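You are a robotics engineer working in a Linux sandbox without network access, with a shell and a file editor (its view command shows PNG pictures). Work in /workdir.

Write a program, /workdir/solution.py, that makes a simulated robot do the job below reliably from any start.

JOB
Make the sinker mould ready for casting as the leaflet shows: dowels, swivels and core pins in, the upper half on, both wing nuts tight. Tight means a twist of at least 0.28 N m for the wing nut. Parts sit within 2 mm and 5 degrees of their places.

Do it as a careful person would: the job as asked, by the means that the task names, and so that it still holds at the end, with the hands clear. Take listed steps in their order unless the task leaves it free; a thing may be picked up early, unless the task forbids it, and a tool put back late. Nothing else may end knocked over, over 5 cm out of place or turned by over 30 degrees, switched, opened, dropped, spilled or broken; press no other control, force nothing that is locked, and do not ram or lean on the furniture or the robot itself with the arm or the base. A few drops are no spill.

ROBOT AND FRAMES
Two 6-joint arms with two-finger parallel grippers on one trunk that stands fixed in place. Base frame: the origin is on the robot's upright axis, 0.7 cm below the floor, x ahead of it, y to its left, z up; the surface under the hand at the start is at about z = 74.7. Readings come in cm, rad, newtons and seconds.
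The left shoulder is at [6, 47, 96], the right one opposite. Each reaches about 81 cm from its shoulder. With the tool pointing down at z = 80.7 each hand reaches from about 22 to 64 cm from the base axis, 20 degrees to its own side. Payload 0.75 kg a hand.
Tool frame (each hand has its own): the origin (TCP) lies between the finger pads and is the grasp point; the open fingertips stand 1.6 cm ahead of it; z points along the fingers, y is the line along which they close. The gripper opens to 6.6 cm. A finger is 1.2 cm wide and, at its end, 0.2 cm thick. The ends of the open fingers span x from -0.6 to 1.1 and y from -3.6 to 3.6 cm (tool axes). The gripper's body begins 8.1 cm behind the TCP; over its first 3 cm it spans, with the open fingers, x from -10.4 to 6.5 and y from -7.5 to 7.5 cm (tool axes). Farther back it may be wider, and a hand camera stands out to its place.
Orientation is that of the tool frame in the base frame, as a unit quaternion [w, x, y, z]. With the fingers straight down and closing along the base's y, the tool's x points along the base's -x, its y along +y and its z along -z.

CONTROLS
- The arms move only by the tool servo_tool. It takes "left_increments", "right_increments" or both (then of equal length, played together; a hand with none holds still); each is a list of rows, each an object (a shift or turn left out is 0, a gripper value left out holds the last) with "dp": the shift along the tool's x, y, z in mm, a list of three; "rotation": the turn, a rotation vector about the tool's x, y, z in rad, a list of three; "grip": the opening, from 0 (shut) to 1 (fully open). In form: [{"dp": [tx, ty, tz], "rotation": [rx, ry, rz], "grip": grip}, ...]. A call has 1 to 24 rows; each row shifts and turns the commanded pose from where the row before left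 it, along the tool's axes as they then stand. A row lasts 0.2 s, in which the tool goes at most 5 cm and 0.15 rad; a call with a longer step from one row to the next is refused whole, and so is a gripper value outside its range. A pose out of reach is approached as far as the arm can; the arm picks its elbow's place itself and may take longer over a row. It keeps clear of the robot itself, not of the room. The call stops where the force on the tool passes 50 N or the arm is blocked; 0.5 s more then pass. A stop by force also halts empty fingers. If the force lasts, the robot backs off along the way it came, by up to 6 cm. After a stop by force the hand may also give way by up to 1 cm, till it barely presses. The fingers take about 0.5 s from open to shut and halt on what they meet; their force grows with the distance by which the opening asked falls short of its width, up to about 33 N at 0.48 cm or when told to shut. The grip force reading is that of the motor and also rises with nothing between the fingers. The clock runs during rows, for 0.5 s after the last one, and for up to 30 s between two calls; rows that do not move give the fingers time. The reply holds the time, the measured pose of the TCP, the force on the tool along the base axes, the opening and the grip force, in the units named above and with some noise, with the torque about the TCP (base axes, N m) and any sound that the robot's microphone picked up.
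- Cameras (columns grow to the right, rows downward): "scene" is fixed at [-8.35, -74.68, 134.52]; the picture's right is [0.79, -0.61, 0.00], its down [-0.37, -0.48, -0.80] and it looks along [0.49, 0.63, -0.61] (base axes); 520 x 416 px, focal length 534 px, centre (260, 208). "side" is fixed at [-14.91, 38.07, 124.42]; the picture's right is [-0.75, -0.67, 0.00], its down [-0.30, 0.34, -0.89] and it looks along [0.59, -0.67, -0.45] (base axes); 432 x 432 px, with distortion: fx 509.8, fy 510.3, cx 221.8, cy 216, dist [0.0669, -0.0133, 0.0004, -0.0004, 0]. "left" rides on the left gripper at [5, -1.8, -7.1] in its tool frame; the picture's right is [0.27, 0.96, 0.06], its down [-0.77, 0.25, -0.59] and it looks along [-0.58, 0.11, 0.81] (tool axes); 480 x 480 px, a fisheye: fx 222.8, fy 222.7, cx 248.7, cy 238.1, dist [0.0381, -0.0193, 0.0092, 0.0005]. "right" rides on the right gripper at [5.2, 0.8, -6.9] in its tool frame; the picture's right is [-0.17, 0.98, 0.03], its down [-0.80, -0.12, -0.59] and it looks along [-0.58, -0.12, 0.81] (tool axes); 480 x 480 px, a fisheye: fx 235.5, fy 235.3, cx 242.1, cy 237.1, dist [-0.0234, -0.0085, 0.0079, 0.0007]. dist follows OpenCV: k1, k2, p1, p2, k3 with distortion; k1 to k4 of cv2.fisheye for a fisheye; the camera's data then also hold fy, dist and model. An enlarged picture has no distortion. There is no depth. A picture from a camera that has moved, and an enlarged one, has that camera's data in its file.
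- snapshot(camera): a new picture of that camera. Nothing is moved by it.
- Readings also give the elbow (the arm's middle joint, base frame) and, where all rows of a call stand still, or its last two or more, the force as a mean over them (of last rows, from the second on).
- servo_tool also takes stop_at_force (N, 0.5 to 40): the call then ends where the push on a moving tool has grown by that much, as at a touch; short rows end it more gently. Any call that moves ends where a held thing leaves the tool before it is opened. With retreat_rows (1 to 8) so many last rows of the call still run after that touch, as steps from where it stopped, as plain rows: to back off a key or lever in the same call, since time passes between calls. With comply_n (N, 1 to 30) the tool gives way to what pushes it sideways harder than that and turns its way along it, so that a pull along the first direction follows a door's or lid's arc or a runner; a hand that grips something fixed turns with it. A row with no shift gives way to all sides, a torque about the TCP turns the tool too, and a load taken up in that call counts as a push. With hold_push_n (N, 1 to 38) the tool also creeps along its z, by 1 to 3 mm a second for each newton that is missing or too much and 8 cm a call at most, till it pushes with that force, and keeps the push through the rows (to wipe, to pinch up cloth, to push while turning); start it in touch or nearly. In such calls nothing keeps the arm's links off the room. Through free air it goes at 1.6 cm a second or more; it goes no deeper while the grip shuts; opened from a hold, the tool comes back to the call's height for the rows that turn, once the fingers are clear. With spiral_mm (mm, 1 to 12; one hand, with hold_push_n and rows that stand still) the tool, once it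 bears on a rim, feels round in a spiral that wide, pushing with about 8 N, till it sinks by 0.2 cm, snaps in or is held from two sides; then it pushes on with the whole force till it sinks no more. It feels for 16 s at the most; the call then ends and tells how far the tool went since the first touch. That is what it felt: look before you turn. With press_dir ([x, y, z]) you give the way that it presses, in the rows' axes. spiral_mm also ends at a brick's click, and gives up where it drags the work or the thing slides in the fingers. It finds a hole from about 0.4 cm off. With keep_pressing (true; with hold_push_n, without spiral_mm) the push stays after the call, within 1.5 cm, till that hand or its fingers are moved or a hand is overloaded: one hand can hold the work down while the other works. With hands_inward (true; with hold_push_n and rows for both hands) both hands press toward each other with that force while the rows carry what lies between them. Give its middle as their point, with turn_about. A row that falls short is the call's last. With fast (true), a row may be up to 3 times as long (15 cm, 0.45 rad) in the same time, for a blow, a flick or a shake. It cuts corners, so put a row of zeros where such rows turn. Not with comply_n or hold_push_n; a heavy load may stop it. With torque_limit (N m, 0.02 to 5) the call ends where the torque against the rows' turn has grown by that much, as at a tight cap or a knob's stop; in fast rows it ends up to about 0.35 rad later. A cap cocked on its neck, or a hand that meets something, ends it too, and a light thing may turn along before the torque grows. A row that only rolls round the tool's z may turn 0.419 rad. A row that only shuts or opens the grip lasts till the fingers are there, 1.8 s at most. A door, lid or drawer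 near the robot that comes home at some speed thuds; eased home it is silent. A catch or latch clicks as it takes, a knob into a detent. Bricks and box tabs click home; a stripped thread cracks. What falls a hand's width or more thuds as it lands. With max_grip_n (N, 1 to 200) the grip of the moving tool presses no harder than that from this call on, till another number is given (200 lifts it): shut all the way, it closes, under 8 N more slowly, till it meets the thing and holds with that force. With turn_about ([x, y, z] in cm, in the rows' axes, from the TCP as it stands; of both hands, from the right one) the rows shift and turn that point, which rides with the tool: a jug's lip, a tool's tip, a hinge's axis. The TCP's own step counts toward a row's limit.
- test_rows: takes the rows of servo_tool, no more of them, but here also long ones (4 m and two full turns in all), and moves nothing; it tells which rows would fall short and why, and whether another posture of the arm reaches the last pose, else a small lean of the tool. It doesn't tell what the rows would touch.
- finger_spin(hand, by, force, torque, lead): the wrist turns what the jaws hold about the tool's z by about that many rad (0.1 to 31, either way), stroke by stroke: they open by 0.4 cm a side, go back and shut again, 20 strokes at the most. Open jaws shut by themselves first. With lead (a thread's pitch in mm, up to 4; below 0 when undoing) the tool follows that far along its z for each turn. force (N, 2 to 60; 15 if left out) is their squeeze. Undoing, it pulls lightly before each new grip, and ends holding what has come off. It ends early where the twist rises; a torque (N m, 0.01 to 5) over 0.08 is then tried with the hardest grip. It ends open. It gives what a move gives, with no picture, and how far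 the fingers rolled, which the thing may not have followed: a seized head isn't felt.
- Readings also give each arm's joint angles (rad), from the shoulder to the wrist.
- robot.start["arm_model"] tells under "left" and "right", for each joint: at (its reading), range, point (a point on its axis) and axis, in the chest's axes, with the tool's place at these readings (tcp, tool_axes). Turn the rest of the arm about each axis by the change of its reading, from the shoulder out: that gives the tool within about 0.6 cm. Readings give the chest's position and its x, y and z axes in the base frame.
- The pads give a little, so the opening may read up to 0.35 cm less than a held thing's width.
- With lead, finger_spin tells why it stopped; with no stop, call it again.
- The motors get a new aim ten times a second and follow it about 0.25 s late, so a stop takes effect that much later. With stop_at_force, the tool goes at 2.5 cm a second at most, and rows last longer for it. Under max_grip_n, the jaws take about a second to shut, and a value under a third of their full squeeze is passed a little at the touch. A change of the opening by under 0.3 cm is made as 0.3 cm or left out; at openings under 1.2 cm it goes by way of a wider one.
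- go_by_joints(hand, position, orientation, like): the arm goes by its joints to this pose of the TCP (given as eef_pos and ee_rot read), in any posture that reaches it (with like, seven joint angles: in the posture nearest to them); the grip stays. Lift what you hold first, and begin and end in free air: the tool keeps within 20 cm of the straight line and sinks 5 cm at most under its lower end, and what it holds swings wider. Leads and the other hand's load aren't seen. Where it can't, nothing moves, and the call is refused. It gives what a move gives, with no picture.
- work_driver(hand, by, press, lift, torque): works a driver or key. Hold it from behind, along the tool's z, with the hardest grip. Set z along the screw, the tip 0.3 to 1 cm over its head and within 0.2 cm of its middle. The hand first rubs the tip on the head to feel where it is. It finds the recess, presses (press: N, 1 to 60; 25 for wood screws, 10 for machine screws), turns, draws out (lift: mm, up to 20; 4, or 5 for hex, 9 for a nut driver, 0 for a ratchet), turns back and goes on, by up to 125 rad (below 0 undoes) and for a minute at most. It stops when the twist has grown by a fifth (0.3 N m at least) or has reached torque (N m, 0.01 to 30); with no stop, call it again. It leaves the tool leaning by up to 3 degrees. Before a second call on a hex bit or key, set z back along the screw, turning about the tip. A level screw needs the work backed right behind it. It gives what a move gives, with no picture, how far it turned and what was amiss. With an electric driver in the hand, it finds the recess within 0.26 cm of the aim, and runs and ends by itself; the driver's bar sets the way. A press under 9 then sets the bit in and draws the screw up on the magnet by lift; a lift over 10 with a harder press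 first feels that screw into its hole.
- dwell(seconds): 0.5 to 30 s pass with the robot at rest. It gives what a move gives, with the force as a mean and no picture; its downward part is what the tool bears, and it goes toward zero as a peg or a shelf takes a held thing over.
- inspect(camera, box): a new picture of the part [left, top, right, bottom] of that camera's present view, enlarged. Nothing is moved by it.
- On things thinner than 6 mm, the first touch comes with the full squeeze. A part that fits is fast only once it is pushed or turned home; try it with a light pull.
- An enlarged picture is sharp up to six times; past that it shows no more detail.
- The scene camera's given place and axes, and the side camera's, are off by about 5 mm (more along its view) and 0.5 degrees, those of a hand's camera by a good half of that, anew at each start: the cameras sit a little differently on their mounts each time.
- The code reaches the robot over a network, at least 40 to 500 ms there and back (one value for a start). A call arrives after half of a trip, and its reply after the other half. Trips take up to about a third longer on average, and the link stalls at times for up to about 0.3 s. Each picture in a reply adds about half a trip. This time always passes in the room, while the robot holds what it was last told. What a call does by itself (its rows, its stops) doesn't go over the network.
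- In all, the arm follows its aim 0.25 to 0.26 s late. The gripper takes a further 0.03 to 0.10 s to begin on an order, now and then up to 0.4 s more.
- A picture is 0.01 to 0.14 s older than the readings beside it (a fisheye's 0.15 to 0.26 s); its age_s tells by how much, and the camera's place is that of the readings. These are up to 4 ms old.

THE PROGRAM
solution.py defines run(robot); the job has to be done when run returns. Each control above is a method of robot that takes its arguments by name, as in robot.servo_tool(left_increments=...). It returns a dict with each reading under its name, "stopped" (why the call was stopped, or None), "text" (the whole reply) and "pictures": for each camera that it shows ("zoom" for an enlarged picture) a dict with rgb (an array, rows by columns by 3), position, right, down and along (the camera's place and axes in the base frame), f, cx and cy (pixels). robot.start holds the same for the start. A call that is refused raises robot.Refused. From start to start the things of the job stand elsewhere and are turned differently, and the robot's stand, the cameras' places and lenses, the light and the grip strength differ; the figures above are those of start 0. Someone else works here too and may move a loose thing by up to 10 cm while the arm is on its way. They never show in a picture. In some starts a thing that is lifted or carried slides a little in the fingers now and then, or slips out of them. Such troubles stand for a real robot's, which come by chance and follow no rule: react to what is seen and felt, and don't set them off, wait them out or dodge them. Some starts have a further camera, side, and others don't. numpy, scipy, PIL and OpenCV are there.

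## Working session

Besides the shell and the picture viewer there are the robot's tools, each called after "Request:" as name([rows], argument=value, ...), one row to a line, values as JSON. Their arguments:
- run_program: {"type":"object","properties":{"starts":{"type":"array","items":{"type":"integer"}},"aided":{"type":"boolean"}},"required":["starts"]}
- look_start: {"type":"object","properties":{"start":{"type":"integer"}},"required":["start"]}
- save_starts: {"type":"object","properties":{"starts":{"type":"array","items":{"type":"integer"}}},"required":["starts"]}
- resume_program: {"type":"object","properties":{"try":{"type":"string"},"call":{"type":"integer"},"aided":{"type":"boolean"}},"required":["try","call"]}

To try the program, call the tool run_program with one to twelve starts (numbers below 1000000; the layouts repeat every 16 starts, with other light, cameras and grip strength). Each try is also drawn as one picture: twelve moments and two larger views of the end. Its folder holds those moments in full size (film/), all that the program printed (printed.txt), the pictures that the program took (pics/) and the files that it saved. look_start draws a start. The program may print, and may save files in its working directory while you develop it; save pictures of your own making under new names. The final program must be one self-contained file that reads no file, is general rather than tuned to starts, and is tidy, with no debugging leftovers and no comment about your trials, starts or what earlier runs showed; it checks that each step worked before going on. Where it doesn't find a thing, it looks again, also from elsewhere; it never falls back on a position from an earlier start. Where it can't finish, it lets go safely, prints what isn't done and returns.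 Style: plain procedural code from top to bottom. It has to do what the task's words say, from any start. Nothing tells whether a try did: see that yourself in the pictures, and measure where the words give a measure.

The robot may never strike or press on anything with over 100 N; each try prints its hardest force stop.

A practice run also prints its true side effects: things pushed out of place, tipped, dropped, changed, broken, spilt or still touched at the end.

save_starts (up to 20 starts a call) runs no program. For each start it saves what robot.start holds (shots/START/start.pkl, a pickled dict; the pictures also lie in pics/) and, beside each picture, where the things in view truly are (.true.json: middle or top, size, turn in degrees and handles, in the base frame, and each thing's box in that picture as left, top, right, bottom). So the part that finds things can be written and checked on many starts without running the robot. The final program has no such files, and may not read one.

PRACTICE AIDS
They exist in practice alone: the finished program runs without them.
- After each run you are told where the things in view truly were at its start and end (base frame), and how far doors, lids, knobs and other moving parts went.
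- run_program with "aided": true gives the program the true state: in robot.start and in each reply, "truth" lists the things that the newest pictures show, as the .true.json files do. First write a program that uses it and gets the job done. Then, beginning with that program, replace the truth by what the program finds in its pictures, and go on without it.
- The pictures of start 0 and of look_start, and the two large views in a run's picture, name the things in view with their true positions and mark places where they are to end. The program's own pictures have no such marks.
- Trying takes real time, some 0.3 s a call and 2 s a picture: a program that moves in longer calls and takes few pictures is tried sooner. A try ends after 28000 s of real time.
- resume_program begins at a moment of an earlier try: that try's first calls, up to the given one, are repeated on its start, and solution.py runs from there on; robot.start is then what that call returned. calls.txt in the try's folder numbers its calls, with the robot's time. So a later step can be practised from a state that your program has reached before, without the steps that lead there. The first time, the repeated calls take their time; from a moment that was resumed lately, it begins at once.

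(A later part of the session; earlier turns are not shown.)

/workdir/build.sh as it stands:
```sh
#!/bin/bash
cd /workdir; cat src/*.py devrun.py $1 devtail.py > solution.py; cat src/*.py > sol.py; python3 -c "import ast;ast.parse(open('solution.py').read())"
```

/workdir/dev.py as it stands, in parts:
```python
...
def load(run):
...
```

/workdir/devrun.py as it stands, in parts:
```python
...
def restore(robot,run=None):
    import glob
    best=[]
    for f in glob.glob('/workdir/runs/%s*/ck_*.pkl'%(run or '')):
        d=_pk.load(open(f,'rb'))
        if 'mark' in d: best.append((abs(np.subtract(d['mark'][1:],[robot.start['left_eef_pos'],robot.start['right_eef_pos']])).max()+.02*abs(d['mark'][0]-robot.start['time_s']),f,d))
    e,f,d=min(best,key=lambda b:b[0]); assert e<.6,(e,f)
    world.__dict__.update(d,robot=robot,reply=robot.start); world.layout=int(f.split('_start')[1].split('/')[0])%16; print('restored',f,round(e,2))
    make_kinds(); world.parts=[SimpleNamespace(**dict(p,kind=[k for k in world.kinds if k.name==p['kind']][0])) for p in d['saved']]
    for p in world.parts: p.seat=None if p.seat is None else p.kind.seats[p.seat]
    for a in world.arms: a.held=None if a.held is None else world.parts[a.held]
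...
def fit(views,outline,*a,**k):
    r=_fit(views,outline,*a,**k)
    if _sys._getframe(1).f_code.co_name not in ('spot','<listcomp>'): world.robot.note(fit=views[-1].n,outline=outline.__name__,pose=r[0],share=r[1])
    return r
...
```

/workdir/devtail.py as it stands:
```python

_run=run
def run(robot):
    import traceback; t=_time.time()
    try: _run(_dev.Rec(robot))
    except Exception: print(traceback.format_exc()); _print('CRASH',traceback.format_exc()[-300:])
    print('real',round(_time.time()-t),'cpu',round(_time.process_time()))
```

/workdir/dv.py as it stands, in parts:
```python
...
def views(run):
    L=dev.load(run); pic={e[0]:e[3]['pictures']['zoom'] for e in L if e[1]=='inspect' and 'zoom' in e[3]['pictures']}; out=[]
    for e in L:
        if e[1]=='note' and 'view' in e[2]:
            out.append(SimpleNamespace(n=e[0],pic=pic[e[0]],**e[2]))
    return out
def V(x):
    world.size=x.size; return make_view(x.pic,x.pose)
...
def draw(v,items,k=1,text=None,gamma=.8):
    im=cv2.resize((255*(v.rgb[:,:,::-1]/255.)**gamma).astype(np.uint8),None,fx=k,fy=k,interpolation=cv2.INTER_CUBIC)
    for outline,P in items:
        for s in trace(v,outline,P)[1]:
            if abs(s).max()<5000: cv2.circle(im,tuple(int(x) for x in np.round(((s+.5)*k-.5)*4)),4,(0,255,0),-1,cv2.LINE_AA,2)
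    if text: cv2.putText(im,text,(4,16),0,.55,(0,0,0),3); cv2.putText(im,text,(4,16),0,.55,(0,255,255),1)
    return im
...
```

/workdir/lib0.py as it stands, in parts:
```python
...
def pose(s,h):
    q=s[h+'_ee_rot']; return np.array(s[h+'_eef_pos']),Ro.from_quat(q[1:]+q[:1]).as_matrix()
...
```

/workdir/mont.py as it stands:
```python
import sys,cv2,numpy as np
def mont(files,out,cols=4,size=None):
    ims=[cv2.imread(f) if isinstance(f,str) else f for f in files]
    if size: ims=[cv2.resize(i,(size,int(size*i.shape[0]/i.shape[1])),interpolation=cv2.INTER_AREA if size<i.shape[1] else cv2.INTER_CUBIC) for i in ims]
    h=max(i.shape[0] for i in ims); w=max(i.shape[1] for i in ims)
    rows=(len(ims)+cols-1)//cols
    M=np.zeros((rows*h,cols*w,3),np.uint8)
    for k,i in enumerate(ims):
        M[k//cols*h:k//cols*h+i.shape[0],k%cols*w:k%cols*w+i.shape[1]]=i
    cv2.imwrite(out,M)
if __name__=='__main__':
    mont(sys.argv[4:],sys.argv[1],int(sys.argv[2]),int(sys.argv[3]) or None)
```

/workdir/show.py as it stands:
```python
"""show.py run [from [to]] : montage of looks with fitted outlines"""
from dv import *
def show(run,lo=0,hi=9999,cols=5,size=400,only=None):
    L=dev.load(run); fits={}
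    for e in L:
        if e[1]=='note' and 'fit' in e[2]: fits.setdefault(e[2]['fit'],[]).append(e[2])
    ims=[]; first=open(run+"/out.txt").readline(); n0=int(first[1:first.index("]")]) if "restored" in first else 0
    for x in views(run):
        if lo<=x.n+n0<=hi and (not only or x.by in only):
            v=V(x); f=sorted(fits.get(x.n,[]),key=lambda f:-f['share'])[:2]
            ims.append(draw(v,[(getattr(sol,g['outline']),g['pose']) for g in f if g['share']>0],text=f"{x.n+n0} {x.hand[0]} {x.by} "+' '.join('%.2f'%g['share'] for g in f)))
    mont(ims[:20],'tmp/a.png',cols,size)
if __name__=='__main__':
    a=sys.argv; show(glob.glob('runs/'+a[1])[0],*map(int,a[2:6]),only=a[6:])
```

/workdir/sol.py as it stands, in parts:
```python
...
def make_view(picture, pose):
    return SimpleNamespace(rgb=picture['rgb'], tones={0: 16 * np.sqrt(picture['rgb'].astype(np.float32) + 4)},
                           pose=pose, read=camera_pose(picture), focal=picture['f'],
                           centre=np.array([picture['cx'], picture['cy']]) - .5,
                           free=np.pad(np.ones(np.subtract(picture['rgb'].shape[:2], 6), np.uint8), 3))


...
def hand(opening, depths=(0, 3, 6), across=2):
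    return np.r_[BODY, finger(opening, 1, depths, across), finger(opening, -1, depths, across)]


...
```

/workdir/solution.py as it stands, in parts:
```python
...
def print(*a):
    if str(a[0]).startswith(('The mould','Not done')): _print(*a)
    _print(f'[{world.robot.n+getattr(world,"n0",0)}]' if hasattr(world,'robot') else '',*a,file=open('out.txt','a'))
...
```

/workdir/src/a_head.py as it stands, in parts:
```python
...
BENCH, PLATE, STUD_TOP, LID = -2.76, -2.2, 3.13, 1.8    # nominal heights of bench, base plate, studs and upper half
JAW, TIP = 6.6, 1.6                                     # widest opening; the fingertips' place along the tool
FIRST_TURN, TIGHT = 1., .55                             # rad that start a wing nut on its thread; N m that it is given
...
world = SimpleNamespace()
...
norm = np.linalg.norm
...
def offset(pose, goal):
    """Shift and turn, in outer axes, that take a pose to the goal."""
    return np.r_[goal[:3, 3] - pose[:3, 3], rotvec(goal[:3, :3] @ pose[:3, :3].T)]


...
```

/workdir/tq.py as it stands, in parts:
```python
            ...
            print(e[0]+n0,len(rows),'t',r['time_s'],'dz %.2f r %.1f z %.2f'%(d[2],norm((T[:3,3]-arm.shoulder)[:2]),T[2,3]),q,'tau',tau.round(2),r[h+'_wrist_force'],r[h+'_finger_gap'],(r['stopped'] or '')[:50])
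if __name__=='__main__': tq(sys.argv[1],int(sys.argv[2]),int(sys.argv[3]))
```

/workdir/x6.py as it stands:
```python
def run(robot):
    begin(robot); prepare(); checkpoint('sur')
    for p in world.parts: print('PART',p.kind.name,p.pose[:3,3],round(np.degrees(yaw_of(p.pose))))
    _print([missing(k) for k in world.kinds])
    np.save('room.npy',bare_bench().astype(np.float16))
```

```bash
cd /workdir && python3 - <<'E'
import re
p='src/a_head.py'; s=open(p).read()
s=s.replace("JAW, TIP =","DOWEL_TOP = 1.62                                        # nominal height of the fingertips on a dowel that is home\nJAW, TIP =")
open(p,'w').write(s)
E
cat > lint.py <<'E'
import ast,sys,builtins,symtable
src=open(sys.argv[1]).read()
top=symtable.symtable(src,'x','exec')
names={s.get_name() for s in top.get_symbols() if s.is_assigned() or s.is_imported() or s.is_namespace()}
used=set()
def walk(t):
    for s in t.get_symbols():
        if s.is_global() and s.is_referenced():
            used.add(s.get_name())
            if s.get_name() not in names and not hasattr(builtins,s.get_name()): print('UNDEF',t.get_name(),s.get_name())
        if t.get_type()=='function' and s.is_local() and not s.is_referenced() and not s.get_name().startswith(('_','.')):
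            def inner(u): return any((s.get_name() in [x.get_name() for x in c.get_symbols() if x.is_free()]) or inner(c) for c in u.get_children())
            if not inner(t): print('unused local',t.get_name(),s.get_name())
        if t.get_type()=='function' and s.is_local() and s.get_name() in names: print('shadow',t.get_name(),s.get_name())
    for c in t.get_children(): walk(c)
walk(top)
print('unused',sorted(n for n in names-used if not n.startswith('_')))
E
./build.sh x6.py && python3 lint.py solution.py; cat dev.py dv.py
```

```text
shadow read_pose hand
shadow make_arm hand
shadow make_arm outward
unused local jacobian here
unused local follow marks
shadow follow headings
unused local glide goal
unused local glide here
shadow look box
shadow mould_outline x
shadow mould_outline y
unused local leaflet_outline eye
shadow lid_outline x
shadow closed_outline x
shadow viewpoints distances
shadow viewpoints bearing
shadow viewpoints roll
unused local spot_mould turns
shadow genexpr x
shadow begin hand
unused local grips width
unused local grips opening
unused local grips cost
unused local grips yaws
unused local grips lying
shadow grips lift
unused local grips tool
shadow grips x
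shadow grips y
unused local make_kind sized
shadow make_kinds x
shadow floor x
shadow floor y
unused local forget part
unused local turned_in_place pose
unused local obstacles but
unused local effort openings
unused local pair_up at_seats
unused local pair_up lifting
shadow check_hold x
shadow check_hold z
shadow restore run
unused ['rep', 'restore', 'truth0']
"""Development helpers: recording proxy."""
import pickle, time, numpy as np, cv2
class Rec:
    def __init__(s, robot, fn='log.pkl'):
        s._r=robot; s.start=robot.start; s.Refused=robot.Refused; s._f=open(fn,'wb'); s.n=0
        s._dump('start',{},robot.start,0)
    def _dump(s,name,kw,r,dt):
        r=dict(r); r['pictures']={c:{k:v for k,v in p.items() if k!='rgb'} for c,p in r.get('pictures',{}).items()}
        pickle.dump((s.n,name,kw,r,dt),s._f); s._f.flush()
    def note(s,**kw): pickle.dump((s.n,'note',kw,{},0),s._f); s._f.flush()
    def __getattr__(s,name):
        f=getattr(s._r,name)
        def g(**kw):
            t=time.time(); s.n+=1
            try: r=f(**kw)
            except s.Refused as e:
                s._dump(name,kw,{'refused':str(e)},time.time()-t); raise
            s._dump(name,kw,r,time.time()-t)
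            for p in r.get('pictures',{}).values(): p['n']=s.n
            return r
        return g

import glob, os
class Lazy(dict):
    def __missing__(s,k):
        if k=='rgb': return cv2.imread(s['file'])[:,:,::-1].copy()
        raise KeyError(k)
def load(run):
    if not os.path.isdir(str(run)): run=glob.glob('/workdir/runs/%03d_*'%int(run))[0]
    out=[]; f=open(run+'/log.pkl','rb')
    files=sorted((int(os.path.basename(x).split('_')[0]),os.path.basename(x)[:-4].split('_')[1],x) for x in glob.glob(run+'/pics/*.png'))
    by={}
    for n,c,x in files: by.setdefault(c,[]).append(x)
    while True:
        try: e=pickle.load(f)
        except Exception: break
        for c,p in list(e[3].get('pictures',{}).items()):
            p=Lazy(p); p['file']=by[c].pop(0) if by.get(c) else None; p['n']=e[0]; e[3]['pictures'][c]=p
        out.append(e)
    return out
"""offline helpers"""
import dev,cv2,numpy as np,sol,glob,pickle,sys
from sol import *
from mont import mont
np.set_printoptions(precision=3,suppress=True,linewidth=200)
def views(run):
    L=dev.load(run); pic={e[0]:e[3]['pictures']['zoom'] for e in L if e[1]=='inspect' and 'zoom' in e[3]['pictures']}; out=[]
    for e in L:
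        if e[1]=='note' and 'view' in e[2]:
            out.append(SimpleNamespace(n=e[0],pic=pic[e[0]],**e[2]))
    return out
def V(x):
    world.size=x.size; return make_view(x.pic,x.pose)
def rect(v,P,hx,hy,k,step=.5):
    xs=np.arange(-hx*k,hx*k)/k; ys=-np.arange(-hy*k,hy*k)/k
    X,Y=np.meshgrid(xs,ys); im=sample(v.rgb,pixels(v,apply(P,np.stack([X,Y,0*X],-1)*world.size)))[:,:,::-1].copy()
    im=(255*(im/255.)**.7).astype(np.uint8); o=im.copy()
    for g in np.arange(-12,12.01,step):
        c=(255,255,0) if abs(g-round(g))<.01 else (255,128,128)
        cv2.line(o,(int(round((g+hx)*k)),0),(int(round((g+hx)*k)),9999),c,1); cv2.line(o,(0,int(round((hy-g)*k))),(9999,int(round((hy-g)*k))),c,1)
    im=cv2.addWeighted(im,.65,o,.35,0); cv2.circle(im,(int(hx*k),int(hy*k)),3,(0,0,255),-1); return im
def draw(v,items,k=1,text=None,gamma=.8):
    im=cv2.resize((255*(v.rgb[:,:,::-1]/255.)**gamma).astype(np.uint8),None,fx=k,fy=k,interpolation=cv2.INTER_CUBIC)
    for outline,P in items:
        for s in trace(v,outline,P)[1]:
            if abs(s).max()<5000: cv2.circle(im,tuple(int(x) for x in np.round(((s+.5)*k-.5)*4)),4,(0,255,0),-1,cv2.LINE_AA,2)
    if text: cv2.putText(im,text,(4,16),0,.55,(0,0,0),3); cv2.putText(im,text,(4,16),0,.55,(0,255,255),1)
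    return im
import json
def load_ck(i,name='sur',pat='01[56]'):
    r=glob.glob(f'runs/{pat}_start{i}')[0]; world.__dict__.clear(); world.__dict__.update(pickle.load(open(glob.glob(r+f'/ck_*_{name}.pkl')[0],'rb'))); return r
def truth(i):
    seen={}
    for f in glob.glob(f'/workdir/shots/{i}/pics/*.true.json')+glob.glob(f'/workdir/shots/{i+16}/pics/*.true.json'):
        for t in json.load(open(f))['things']:
            if not any(k[0]==t['name'] and norm(np.subtract(k[1],t['centre'])[:2])<2.5 for k in seen): seen[t['name'],tuple(t['centre'])]=t
    A,B=[inv(a.base) for a in world.arms]; W=frame((A[:3,3]+B[:3,3])/2,UP*(yaw_of(A)+yaw_of(B))/2); out=[]
    for t in seen.values():
        P=inv(W)@frame(t['centre'],UP*np.radians(t['yaw'])); P[2,3]=BENCH*world.size; out.append((t['name'],P))
    return out
```

Request:
run_program(starts=[0,4])

```text
start 0: the program ran to its end; ended at 239 s after 147 calls; force stops 0; side effects: none; picture: runs/031_start0/film.png
truly, at the start (base frame, cm): upper mould half middle [39.0, 8.0, 75.5], turned 17.0 degrees; black dowel pin middle [32.4, -3.9, 76.1], turned -64.0 degrees; black dowel pin middle [45.1, -43.2, 76.1], turned -10.0 degrees; brass swivel middle [32.4, -8.0, 75.1], turned 121.0 degrees; brass swivel middle [39.0, 2.5, 75.1], turned -68.0 degrees; brass swivel middle [44.6, -25.8, 75.1], turned 66.0 degrees; red core pin middle [40.9, -30.7, 75.3], turned -97.0 degrees; red core pin middle [33.3, -47.1, 75.3], turned 170.0 degrees; wing nut middle [33.0, -12.7, 75.6], turned 6.0 degrees; wing nut middle [36.2, -41.1, 75.6], turned 156.0 degrees; dowel block middle [47.8, -33.5, 75.3], turned -137.0 degrees; red hook tin middle [36.9, -66.7, 75.5], turned -58.0 degrees; leaflet middle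 [68.4, -22.9, 87.9], turned -88.0 degrees
truly, at the end (base frame, cm): upper mould half middle [39.0, 8.0, 75.5], turned 17.0 degrees; black dowel pin middle [32.4, -3.9, 76.1], turned -64.0 degrees; black dowel pin middle [45.1, -43.2, 76.1], turned -10.0 degrees; brass swivel middle [32.4, -8.0, 75.1], turned 121.0 degrees; brass swivel middle [39.0, 2.5, 75.1], turned -68.0 degrees; brass swivel middle [44.6, -25.8, 75.1], turned 66.0 degrees; red core pin middle [40.9, -30.7, 75.3], turned -97.0 degrees; red core pin middle [33.3, -47.1, 75.3], turned 170.0 degrees; wing nut middle [33.0, -12.7, 75.6], turned 6.0 degrees; wing nut middle [36.2, -41.1, 75.6], turned 156.0 degrees; dowel block middle [47.8, -33.5, 75.3], turned -137.0 degrees; red hook tin middle [36.9, -66.7, 75.5], turned -58.0 degrees; silver thumb nut middle [42.3, 46.3, 75.6], turned -74.0 degrees; silver thumb nut middle [48.7, 45.4, 75.6], turned -74.0 degrees; blue jig pack middle [48.3, -68.7, 75.5], turned -37.0 degrees; leaflet middle [68.4, -22.9, 87.9], turned -88.0 degrees
[0, 0, 0, 0, 0]

start 4: the program ran to its end; ended at 307 s after 147 calls; force stops 0; side effects: none; picture: runs/031_start4/film.png
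truly, at the start (base frame, cm): upper mould half middle [42.2, 12.6, 75.6], turned 2.0 degrees; black dowel pin middle [28.5, 4.1, 76.2], turned 68.0 degrees; black dowel pin middle [48.0, -12.4, 76.8], turned 20.0 degrees; brass swivel middle [57.3, -9.1, 75.2], turned -16.0 degrees; brass swivel middle [36.8, -25.2, 75.2], turned -114.0 degrees; brass swivel middle [49.1, -31.2, 75.2], turned -14.0 degrees; red core pin middle [31.3, -2.0, 75.4], turned 27.0 degrees; red core pin middle [37.1, -15.6, 75.4], turned 164.0 degrees; wing nut middle [42.9, 0.3, 75.7], turned -80.0 degrees; wing nut middle [43.9, -8.9, 75.7], turned 122.0 degrees; dowel block middle [54.3, -25.6, 75.4], turned -30.0 degrees
truly, at the end (base frame, cm): upper mould half middle [42.2, 12.6, 75.6], turned 2.0 degrees; black dowel pin middle [28.5, 4.1, 76.2], turned 68.0 degrees; black dowel pin middle [48.0, -12.4, 76.8], turned 20.0 degrees; brass swivel middle [57.3, -9.1, 75.2], turned -16.0 degrees; brass swivel middle [36.8, -25.2, 75.2], turned -114.0 degrees; brass swivel middle [49.1, -31.2, 75.2], turned -14.0 degrees; red core pin middle [31.3, -2.0, 75.4], turned 27.0 degrees; red core pin middle [37.1, -15.6, 75.4], turned 164.0 degrees; wing nut middle [42.9, 0.3, 75.7], turned -80.0 degrees; wing nut middle [43.9, -8.9, 75.7], turned 122.0 degrees; red hook tin middle [40.6, -59.8, 75.6], turned -140.0 degrees; blue jig pack middle [50.4, -58.1, 75.6], turned -57.0 degrees; silver thumb nut middle [42.2, 48.4, 75.7], turned -49.0 degrees; silver thumb nut middle [47.3, 50.5, 75.7], turned -123.0 degrees; dowel block middle [54.3, -25.6, 75.4], turned -30.0 degrees; white postal box inner wall middle [50.7, -74.7, 74.9], turned to -0.0 degrees (shut 90.0, open 0.0)
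truly, parts that move: white postal box inner wall turns from 90 (shut) to 0 (open) degrees: -0 at the start, -0 to -0 on the way, -0 at the end; white postal box wall top turns from 90 (shut) to 0 (open) degrees: -0 at the start, -0 to -0 on the way, -0 at the end; white postal box right front ear turns from 90 (shut) to 0 (open) degrees: -0 at the start, -0 to -0 on the way, -0 at the end
[0, 0, 0, 0, 0]
```

```bash
cd /workdir && grep -v sight runs/031_start4/out.txt | cut -c1-150; python3 -c "
import numpy as np,cv2
a=[np.load(f'runs/031_start{i}/room.npy').astype(float) for i in (0,4)]
im=np.hstack([np.flipud(x.T)[170:400,60:420] for x in a]); cv2.imwrite('tmp/a.png',cv2.resize((np.clip(im*30+60*(im>0),0,255)).astype(np.uint8),None,fx=2,fy=2))
"; : > x0.py; ./build.sh x0.py
```

```text
[62] leaflet [ 5.1   12.617] -0.1000205773999433 0.9375
[64] candidate core pin 0.89
[65]  seen core pin [  5.032 -13.534  -2.073] [ 0.036 -0.018  0.012 -0.     0.     0.009] 0.68
[65] candidate wing nut 0.87
[66]  seen wing nut [ 1.231 -7.288 -2.745] [ 0.027  0.     0.041 -0.     0.001 -0.017] 0.81
[66] candidate dowel 0.75
[67]  seen dowel [ 4.97  -3.284 -0.673] [ 0.103 -0.212  0.033 -0.013 -0.003  0.   ] 0.97
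[67] candidate dowel 0.59
[68]  seen dowel [10.83  -4.871 -0.71 ] [ 0.026  0.035 -0.001 -0.001 -0.     0.   ] 0.26
[68] candidate dowel 0.71
[69]  seen dowel [  5.164 -13.293  -2.421] [ 0.287 -0.449 -0.027  0.     0.    -0.   ] 0.78
[72] candidate core pin 0.82
[73]  seen core pin [-17.961  -2.563  -2.083] [ 0.542  0.003 -0.003  0.    -0.    -0.085] 0.43
[73] candidate core pin 0.68
[74]  seen core pin [-17.44   -5.809  -2.087] [ 0.021 -0.257 -0.004  0.    -0.     0.054] 0.16
[74] candidate core pin 0.79
[75]  seen core pin [-18.098  -7.806  -2.089] [ 0.57   0.795 -0.013 -0.    -0.     0.089] 0.47
[75] candidate core pin 0.73
[76]  seen core pin [-18.171 -11.046  -2.101] [-0.284 -0.235 -0.02  -0.    -0.    -0.054] 0.53
[76] candidate core pin 0.73
[77]  seen core pin [-17.902   0.599  -2.097] [-0.049  0.022 -0.018  0.    -0.     0.012] 0.51
[77] candidate core pin 0.61
[78]  seen core pin [-17.965  -2.558  -2.102] [-0.603 -0.882 -0.017  0.001 -0.     0.11 ] 0.45
[78] candidate core pin 0.75
[79]  seen core pin [-18.041  -5.36   -2.1  ] [-0.063 -0.809 -0.018  0.    -0.     0.011] 0.5
[79] candidate core pin 0.61
[80]  seen core pin [-11.822   1.392  -1.522] [-0.012  0.311 -0.005  0.     0.    -0.002] 0.39
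[80] candidate wing nut 0.79
[81]  seen wing nut [-8.059 -7.674 -2.73 ] [ 0.002  0.005  0.066 -0.005 -0.    -0.005] 0.83
[84] candidate core pin 0.78
[85]  seen core pin [ -3.941 -18.407  -2.107] [-0.703 -0.268 -0.016  0.    -0.001  0.003] 0.89
[87] candidate swivel 0.92
[88]  seen swivel [ 2.127  6.213 -2.343] [ 0.03  -0.058  0.031  0.001  0.003  0.015] 0.67
[90] candidate swivel 0.88
[91]  seen swivel [23.862 -3.255 -2.373] [ 0.023  0.023  0.003 -0.    -0.     0.034] 0.46
[99] candidate swivel 0.8
[100]  seen swivel [ 17.177 -15.207  -2.318] [ 0.033  0.     0.034  0.001 -0.001  0.016] 0.65
[105] candidate upper half 1.0
[106]  seen upper half [-20.345  -7.655  -2.691] [ 0.012  0.004 -0.017  0.002 -0.001  0.   ] 1.0
[139] candidate swivel 0.62
[140]  seen swivel [23.911 -3.303 -2.42 ] [ 0.038 -0.012 -0.067  0.002  0.007  0.004] 0.7
[140] PART core pin [  5.032 -13.534  -2.073] -109
[140] PART wing nut [ 1.231 -7.288 -2.745] 28
[140] PART dowel [ 4.97  -3.284 -0.673] 0
[140] PART dowel [  5.164 -13.293  -2.421] 112
[140] PART wing nut [-8.059 -7.674 -2.73 ] 7
[140] PART core pin [ -3.941 -18.407  -2.107] 114
[140] PART swivel [ 2.127  6.213 -2.343] 72
[140] PART swivel [ 17.177 -15.207  -2.318] 154
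[140] PART upper half [-20.345  -7.655  -2.691] 89
[140] PART swivel [23.911 -3.303 -2.42 ] 73
[147] real 199 cpu 22
```

View /workdir/tmp/a.png

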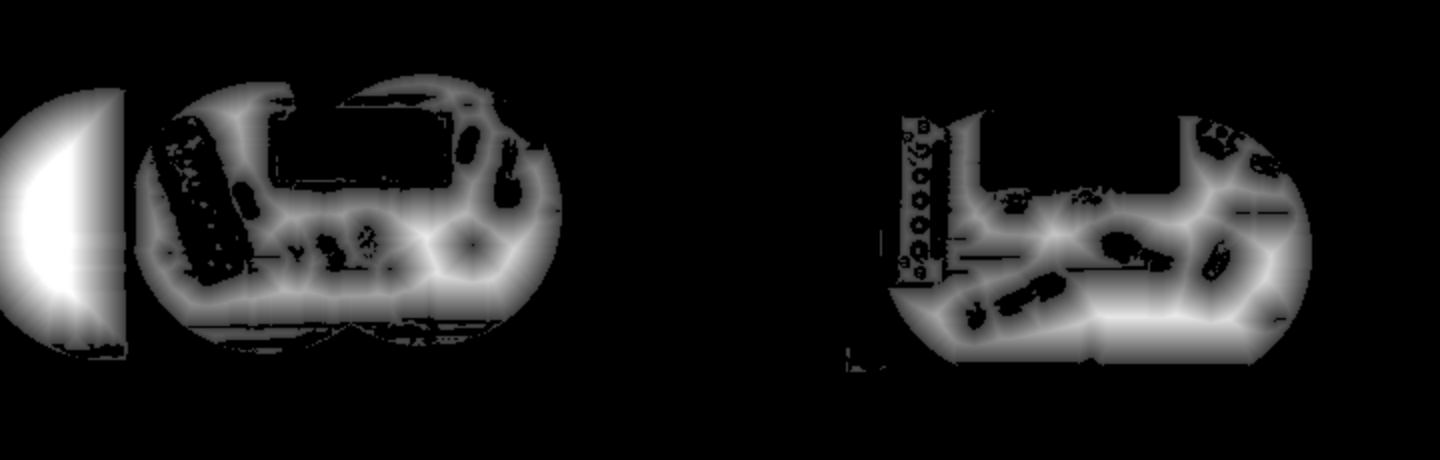

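```bash
cd /workdir && python3 show.py 031_start4 62 106 5 330
```

```text
(no output)
```

View /workdir/tmp/a.png

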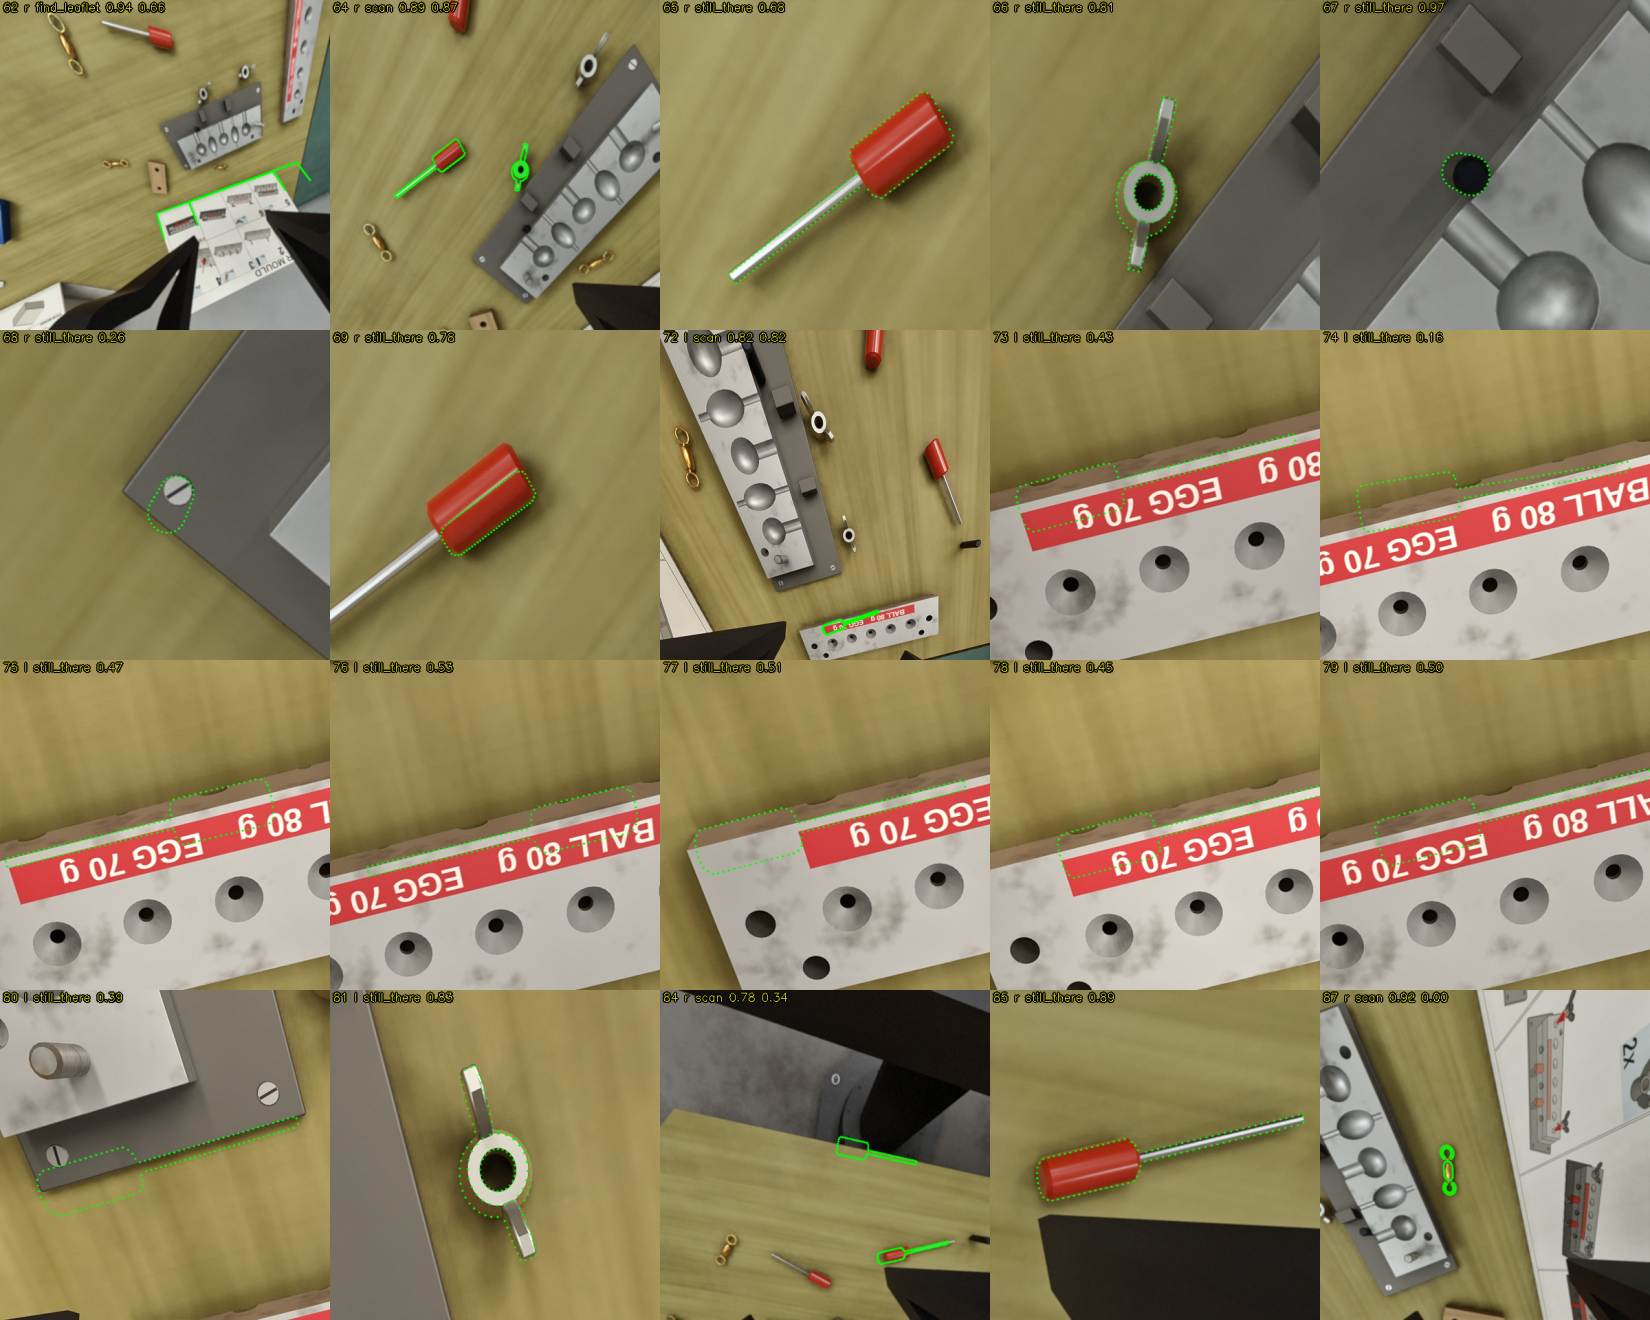

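```bash
cd /workdir && python3 - <<'E'
from dv import *
from collections import Counter
L=pickle.load(open('layouts.pkl','rb'))
print(type(L), type(L[0]), [ (k if isinstance(k,str) else type(k)) for k in L[0]])
print(str(L[0])[:900])
r=glob.glob('runs/01[56]_start3')[0]
print(Counter(x.by for x in views(r)))
E
grep -n "def " bak/src_0104_19/*survey*.py
```

```text
<class 'dict'> <class 'tuple'> [<class 'numpy.ndarray'>, <class 'list'>, <class 'list'>]
(array([[ 0.997, -0.081, -0.   , 10.121],
       [ 0.081,  0.997,  0.   , 13.813],
       [ 0.   , -0.   ,  1.   , -2.592],
       [ 0.   ,  0.   ,  0.   ,  1.   ]]), [('upper half', array([[ -0.345,  -0.939,  -0.003, -20.182],
       [  0.939,  -0.345,   0.   ,  -7.91 ],
       [ -0.002,  -0.003,   1.   ,  -2.511],
       [  0.   ,   0.   ,   0.   ,   1.   ]])), ('dowel', array([[  0.887,  -0.461,   0.001,  -7.839],
       [  0.461,   0.887,  -0.001, -13.886],
       [ -0.001,   0.001,   1.   ,  -1.187],
       [  0.   ,   0.   ,   0.   ,   1.   ]])), ('dowel', array([[ 0.114, -0.993,  0.   , 30.702],
       [ 0.993,  0.114, -0.   ,  0.896],
       [ 0.   ,  0.   ,  1.   , -1.184],
       [ 0.   ,  0.   ,  0.   ,  1.   ]])), ('swivel', array([[ -0.839,   0.545,   0.   ,  -3.881],
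       [ -0.545,  -0.839,  -0.   , -13.717],
       [ -0.   ,  -0.   ,   1.   ,  -2.184],
       [  0.   ,  
Counter({'calibrate': 22, 'run': 9, 'find_mould': 1})grep: bak/src_0104_19/*survey*.py: No such file or directory
```

```bash
cd /workdir && cat > t16.py <<'E'
from dv import *
def shr(x,P,res):
    world.size=x.size; p=dict(x.pic); p['rgb']=x.pic['rgb']
    k=min(1,res*norm(x.pose[:3,3]-P[:3,3])/p['f'])
    if k<1:
        p['rgb']=cv2.resize(p['rgb'],None,fx=k,fy=k,interpolation=cv2.INTER_AREA); p['f']*=k; p['cx']*=k; p['cy']*=k
    return make_view(p,x.pose)
for run in sorted(glob.glob('runs/'+sys.argv[1])):
    L=dev.load(run); fits={}
    for e in L:
        if e[1]=='note' and 'fit' in e[2]: fits.setdefault(e[2]['fit'],[]).append(e[2])
    for x in views(run):
        if x.by in sys.argv[2:] and x.n in fits:
            g=max(fits[x.n],key=lambda f:f['share']); P=g['pose']; o=getattr(sol,g['outline'],None)
            if o is None: continue
            out=[]
            for res in (999,40,30,22):
                v=shr(x,P,res); Q,s=fit([v],o,P,[.2,.2,.1,.01,.01,.1],(5,3,2,2)); out.append('%.2f %.2f'%(s,norm(offset(P,Q)[:3])))
            print(run[5:8],x.n,x.by[:9],g['outline'][:6],x.pic['rgb'].shape[0],round(x.pic['f']/norm(x.pose[:3,3]-P[:3,3])),' | '.join(out))
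E
python3 t16.py '031*' still_there
```

```text
031 67 still_the pin_ou 480 43 0.29 0.00 | 0.29 0.00 | 0.29 0.01 | 0.30 0.03
031 68 still_the pin_ou 480 43 0.24 0.01 | 0.24 0.01 | 0.31 0.03 | 0.33 0.01
031 69 still_the nut_ou 480 29 0.88 0.02 | 0.88 0.02 | 0.88 0.02 | 0.87 0.01
031 70 still_the nut_ou 480 43 0.31 0.00 | 0.31 0.00 | 0.35 0.00 | 0.38 0.05
031 71 still_the swivel 480 45 0.94 0.01 | 0.92 0.00 | 0.84 0.02 | 0.87 0.03
031 72 still_the dowel_ 480 57 0.33 0.00 | 0.40 0.01 | 0.30 0.01 | 0.40 0.01
031 73 still_the dowel_ 480 54 0.46 0.00 | 0.46 0.01 | 0.48 0.02 | 0.54 0.03
031 74 still_the dowel_ 480 47 0.42 0.00 | 0.42 0.01 | 0.52 0.02 | 0.58 0.05
031 75 still_the dowel_ 480 54 0.16 0.02 | 0.25 0.03 | 0.31 0.03 | 0.38 0.01
031 76 still_the dowel_ 480 46 0.36 0.03 | 0.45 0.01 | 0.52 0.02 | 0.55 0.03
031 77 still_the dowel_ 480 45 0.49 0.00 | 0.50 0.00 | 0.50 0.01 | 0.54 0.07
031 78 still_the dowel_ 480 51 0.35 0.00 | 0.33 0.01 | 0.43 0.02 | 0.42 0.02
031 79 still_the dowel_ 480 46 0.50 0.00 | 0.50 0.00 | 0.53 0.01 | 0.54 0.02
031 82 still_the lid_ou 480 12 0.61 0.01 | 0.61 0.01 | 0.61 0.01 | 0.61 0.01
031 83 still_the pin_ou 480 31 0.31 0.00 | 0.31 0.00 | 0.30 0.01 | 0.41 0.02
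031 84 still_the pin_ou 480 29 0.40 0.00 | 0.40 0.00 | 0.40 0.00 | 0.49 0.01
031 85 still_the pin_ou 480 27 0.30 0.01 | 0.30 0.01 | 0.30 0.01 | 0.33 0.01
031 86 still_the pin_ou 480 39 0.27 0.00 | 0.27 0.00 | 0.36 0.01 | 0.45 0.00
031 87 still_the pin_ou 480 33 0.61 0.02 | 0.61 0.02 | 0.63 0.02 | 0.67 0.02
031 88 still_the pin_ou 480 33 0.54 0.01 | 0.54 0.01 | 0.62 0.01 | 0.73 0.05
031 89 still_the pin_ou 480 32 0.26 0.01 | 0.26 0.01 | 0.26 0.01 | 0.36 0.01
031 90 still_the pin_ou 480 26 0.60 0.01 | 0.60 0.01 | 0.60 0.01 | 0.65 0.01
031 91 still_the nut_ou 480 28 0.35 0.00 | 0.35 0.00 | 0.35 0.00 | 0.39 0.00
031 92 still_the nut_ou 480 30 0.10 0.04 | 0.10 0.04 | 0.11 0.04 | 0.15 0.04
031 93 still_the nut_ou 480 40 0.34 0.01 | 0.32 0.00 | 0.39 0.01 | 0.40 0.02
031 94 still_the nut_ou 480 39 0.23 0.01 | 0.23 0.01 | 0.26 0.00 | 0.34 0.01
031 95 still_the swivel 480 25 0.98 0.03 | 0.98 0.03 | 0.98 0.03 | 0.91 0.02
031 96 still_the swivel 480 43 0.91 0.02 | 0.91 0.02 | 0.77 0.00 | 0.78 0.03
031 97 still_the dowel_ 480 28 0.94 0.03 | 0.94 0.03 | 0.94 0.03 | 0.97 0.02
031 98 still_the dowel_ 480 35 0.65 0.01 | 0.65 0.01 | 0.72 0.00 | 0.76 0.01
031 101 still_the pin_ou 480 31 0.36 0.00 | 0.36 0.00 | 0.35 0.02 | 0.37 0.02
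031 102 still_the pin_ou 480 35 0.36 0.02 | 0.36 0.02 | 0.35 0.05 | 0.42 0.03
031 106 still_the pin_ou 480 38 0.43 0.00 | 0.43 0.00 | 0.45 0.01 | 0.52 0.01
031 107 still_the pin_ou 480 37 0.39 0.02 | 0.39 0.02 | 0.31 0.09 | 0.40 0.09
031 108 still_the pin_ou 480 38 0.34 0.01 | 0.34 0.01 | 0.42 0.01 | 0.45 0.04
031 109 still_the pin_ou 480 28 0.43 0.00 | 0.43 0.00 | 0.43 0.00 | 0.47 0.06
031 110 still_the pin_ou 480 26 0.46 0.01 | 0.46 0.01 | 0.46 0.01 | 0.47 0.01
031 111 still_the pin_ou 480 26 0.30 0.01 | 0.30 0.01 | 0.30 0.01 | 0.31 0.00
031 114 still_the pin_ou 480 36 0.59 0.01 | 0.59 0.01 | 0.68 0.02 | 0.73 0.01
031 115 still_the nut_ou 480 59 0.86 0.05 | 0.86 0.03 | 0.86 0.02 | 0.87 0.01
031 118 still_the pin_ou 480 29 0.46 0.01 | 0.46 0.01 | 0.46 0.01 | 0.57 0.02
031 119 still_the pin_ou 480 30 0.48 0.01 | 0.48 0.01 | 0.48 0.01 | 0.56 0.02
031 120 still_the pin_ou 480 48 0.23 0.03 | 0.25 0.03 | 0.28 0.01 | 0.32 0.01
031 121 still_the pin_ou 480 41 0.17 0.01 | 0.17 0.01 | 0.18 0.01 | 0.24 0.01
031 124 still_the pin_ou 480 36 0.25 0.00 | 0.25 0.00 | 0.23 0.01 | 0.25 0.08
031 125 still_the pin_ou 480 41 0.41 0.00 | 0.36 0.00 | 0.44 0.00 | 0.50 0.01
031 126 still_the pin_ou 480 41 0.68 0.00 | 0.66 0.00 | 0.71 0.01 | 0.71 0.03
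031 127 still_the pin_ou 480 49 0.32 0.04 | 0.37 0.04 | 0.49 0.02 | 0.58 0.02
031 130 still_the pin_ou 480 53 0.26 0.00 | 0.26 0.00 | 0.26 0.02 | 0.26 0.05
031 136 still_the lid_ou 480 12 0.98 0.00 | 0.98 0.00 | 0.98 0.00 | 0.98 0.00
031 140 still_the pin_ou 480 33 0.83 0.01 | 0.83 0.01 | 0.91 0.01 | 0.96 0.02
031 65 still_the pin_ou 480 37 0.67 0.01 | 0.67 0.01 | 0.70 0.01 | 0.68 0.02
031 66 still_the nut_ou 480 42 0.83 0.04 | 0.81 0.03 | 0.84 0.02 | 0.93 0.01
031 67 still_the dowel_ 480 58 0.97 0.01 | 0.97 0.01 | 0.94 0.01 | 0.94 0.01
031 68 still_the dowel_ 480 62 0.24 0.02 | 0.32 0.03 | 0.38 0.01 | 0.44 0.03
031 69 still_the dowel_ 480 38 0.76 0.02 | 0.76 0.02 | 0.74 0.02 | 0.72 0.02
031 73 still_the pin_ou 480 47 0.46 0.00 | 0.51 0.00 | 0.68 0.01 | 0.76 0.02
031 74 still_the pin_ou 480 46 0.15 0.08 | 0.18 0.05 | 0.25 0.02 | 0.32 0.03
031 75 still_the pin_ou 480 46 0.46 0.01 | 0.51 0.01 | 0.68 0.01 | 0.76 0.04
031 76 still_the pin_ou 480 44 0.57 0.01 | 0.60 0.02 | 0.72 0.01 | 0.79 0.01
031 77 still_the pin_ou 480 45 0.50 0.01 | 0.55 0.01 | 0.68 0.01 | 0.74 0.01
031 78 still_the pin_ou 480 45 0.45 0.01 | 0.52 0.01 | 0.71 0.01 | 0.75 0.01
031 79 still_the pin_ou 480 47 0.50 0.01 | 0.55 0.01 | 0.66 0.01 | 0.78 0.01
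031 80 still_the pin_ou 480 41 0.39 0.00 | 0.37 0.00 | 0.33 0.00 | 0.33 0.01
031 81 still_the nut_ou 480 51 0.85 0.06 | 0.88 0.05 | 0.89 0.03 | 0.86 0.01
031 85 still_the pin_ou 480 40 0.89 0.01 | 0.89 0.01 | 0.65 0.02 | 0.63 0.01
031 88 still_the swivel 480 47 0.68 0.03 | 0.71 0.02 | 0.75 0.02 | 0.79 0.02
031 91 still_the swivel 480 53 0.46 0.01 | 0.50 0.01 | 0.67 0.03 | 0.66 0.03
031 100 still_the swivel 480 56 0.63 0.01 | 0.72 0.02 | 0.74 0.02 | 0.73 0.03
031 106 still_the lid_ou 480 12 1.00 0.00 | 1.00 0.00 | 1.00 0.00 | 1.00 0.00
031 140 still_the swivel 480 53 0.69 0.03 | 0.65 0.02 | 0.60 0.02 | 0.71 0.02
```

```bash
cd /workdir && cat > show.py <<'E'
"""show.py run sel cols size [callers] : montage of looks with fitted outlines; sel = lo-hi or a,b,c ; several 'run:sel' joined by +"""
from dv import *
def pics(run,sel,only=None):
    run=glob.glob('runs/'+run)[0]
    L=dev.load(run); fits={}
    for e in L:
        if e[1]=='note' and 'fit' in e[2]: fits.setdefault(e[2]['fit'],[]).append(e[2])
    ims=[]; first=open(run+"/out.txt").readline(); n0=int(first[1:first.index("]")]) if "restored" in first else 0
    ok=lambda n:any(int(s.split('-')[0])<=n<=int(s.split('-')[-1]) for s in sel.split(','))
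    for x in views(run):
        if ok(x.n+n0) and (not only or x.by in only):
            v=V(x); f=sorted(fits.get(x.n,[]),key=lambda f:-f['share'])[:2 if x.by=='scan' else 1]
            ims.append(draw(v,[(getattr(sol,g['outline']),g['pose']) for g in f if g['share']>0],text=f"{run.split('start')[1]}:{x.n+n0} {x.hand[0]} {x.by} "+' '.join('%.2f'%g['share'] for g in f)))
    return ims
if __name__=='__main__':
    a=sys.argv; ims=sum((pics(s.split(':')[0].replace('/','_start'),s.split(':')[1],a[4:]) for s in a[1].split('+')),[])
    print(len(ims)); mont(ims[:30],'tmp/a.png',int(a[2]),int(a[3]))
E
python3 show.py 031/4:65,88,91,100,140+031/0:71 3 480
```

```text
6
```

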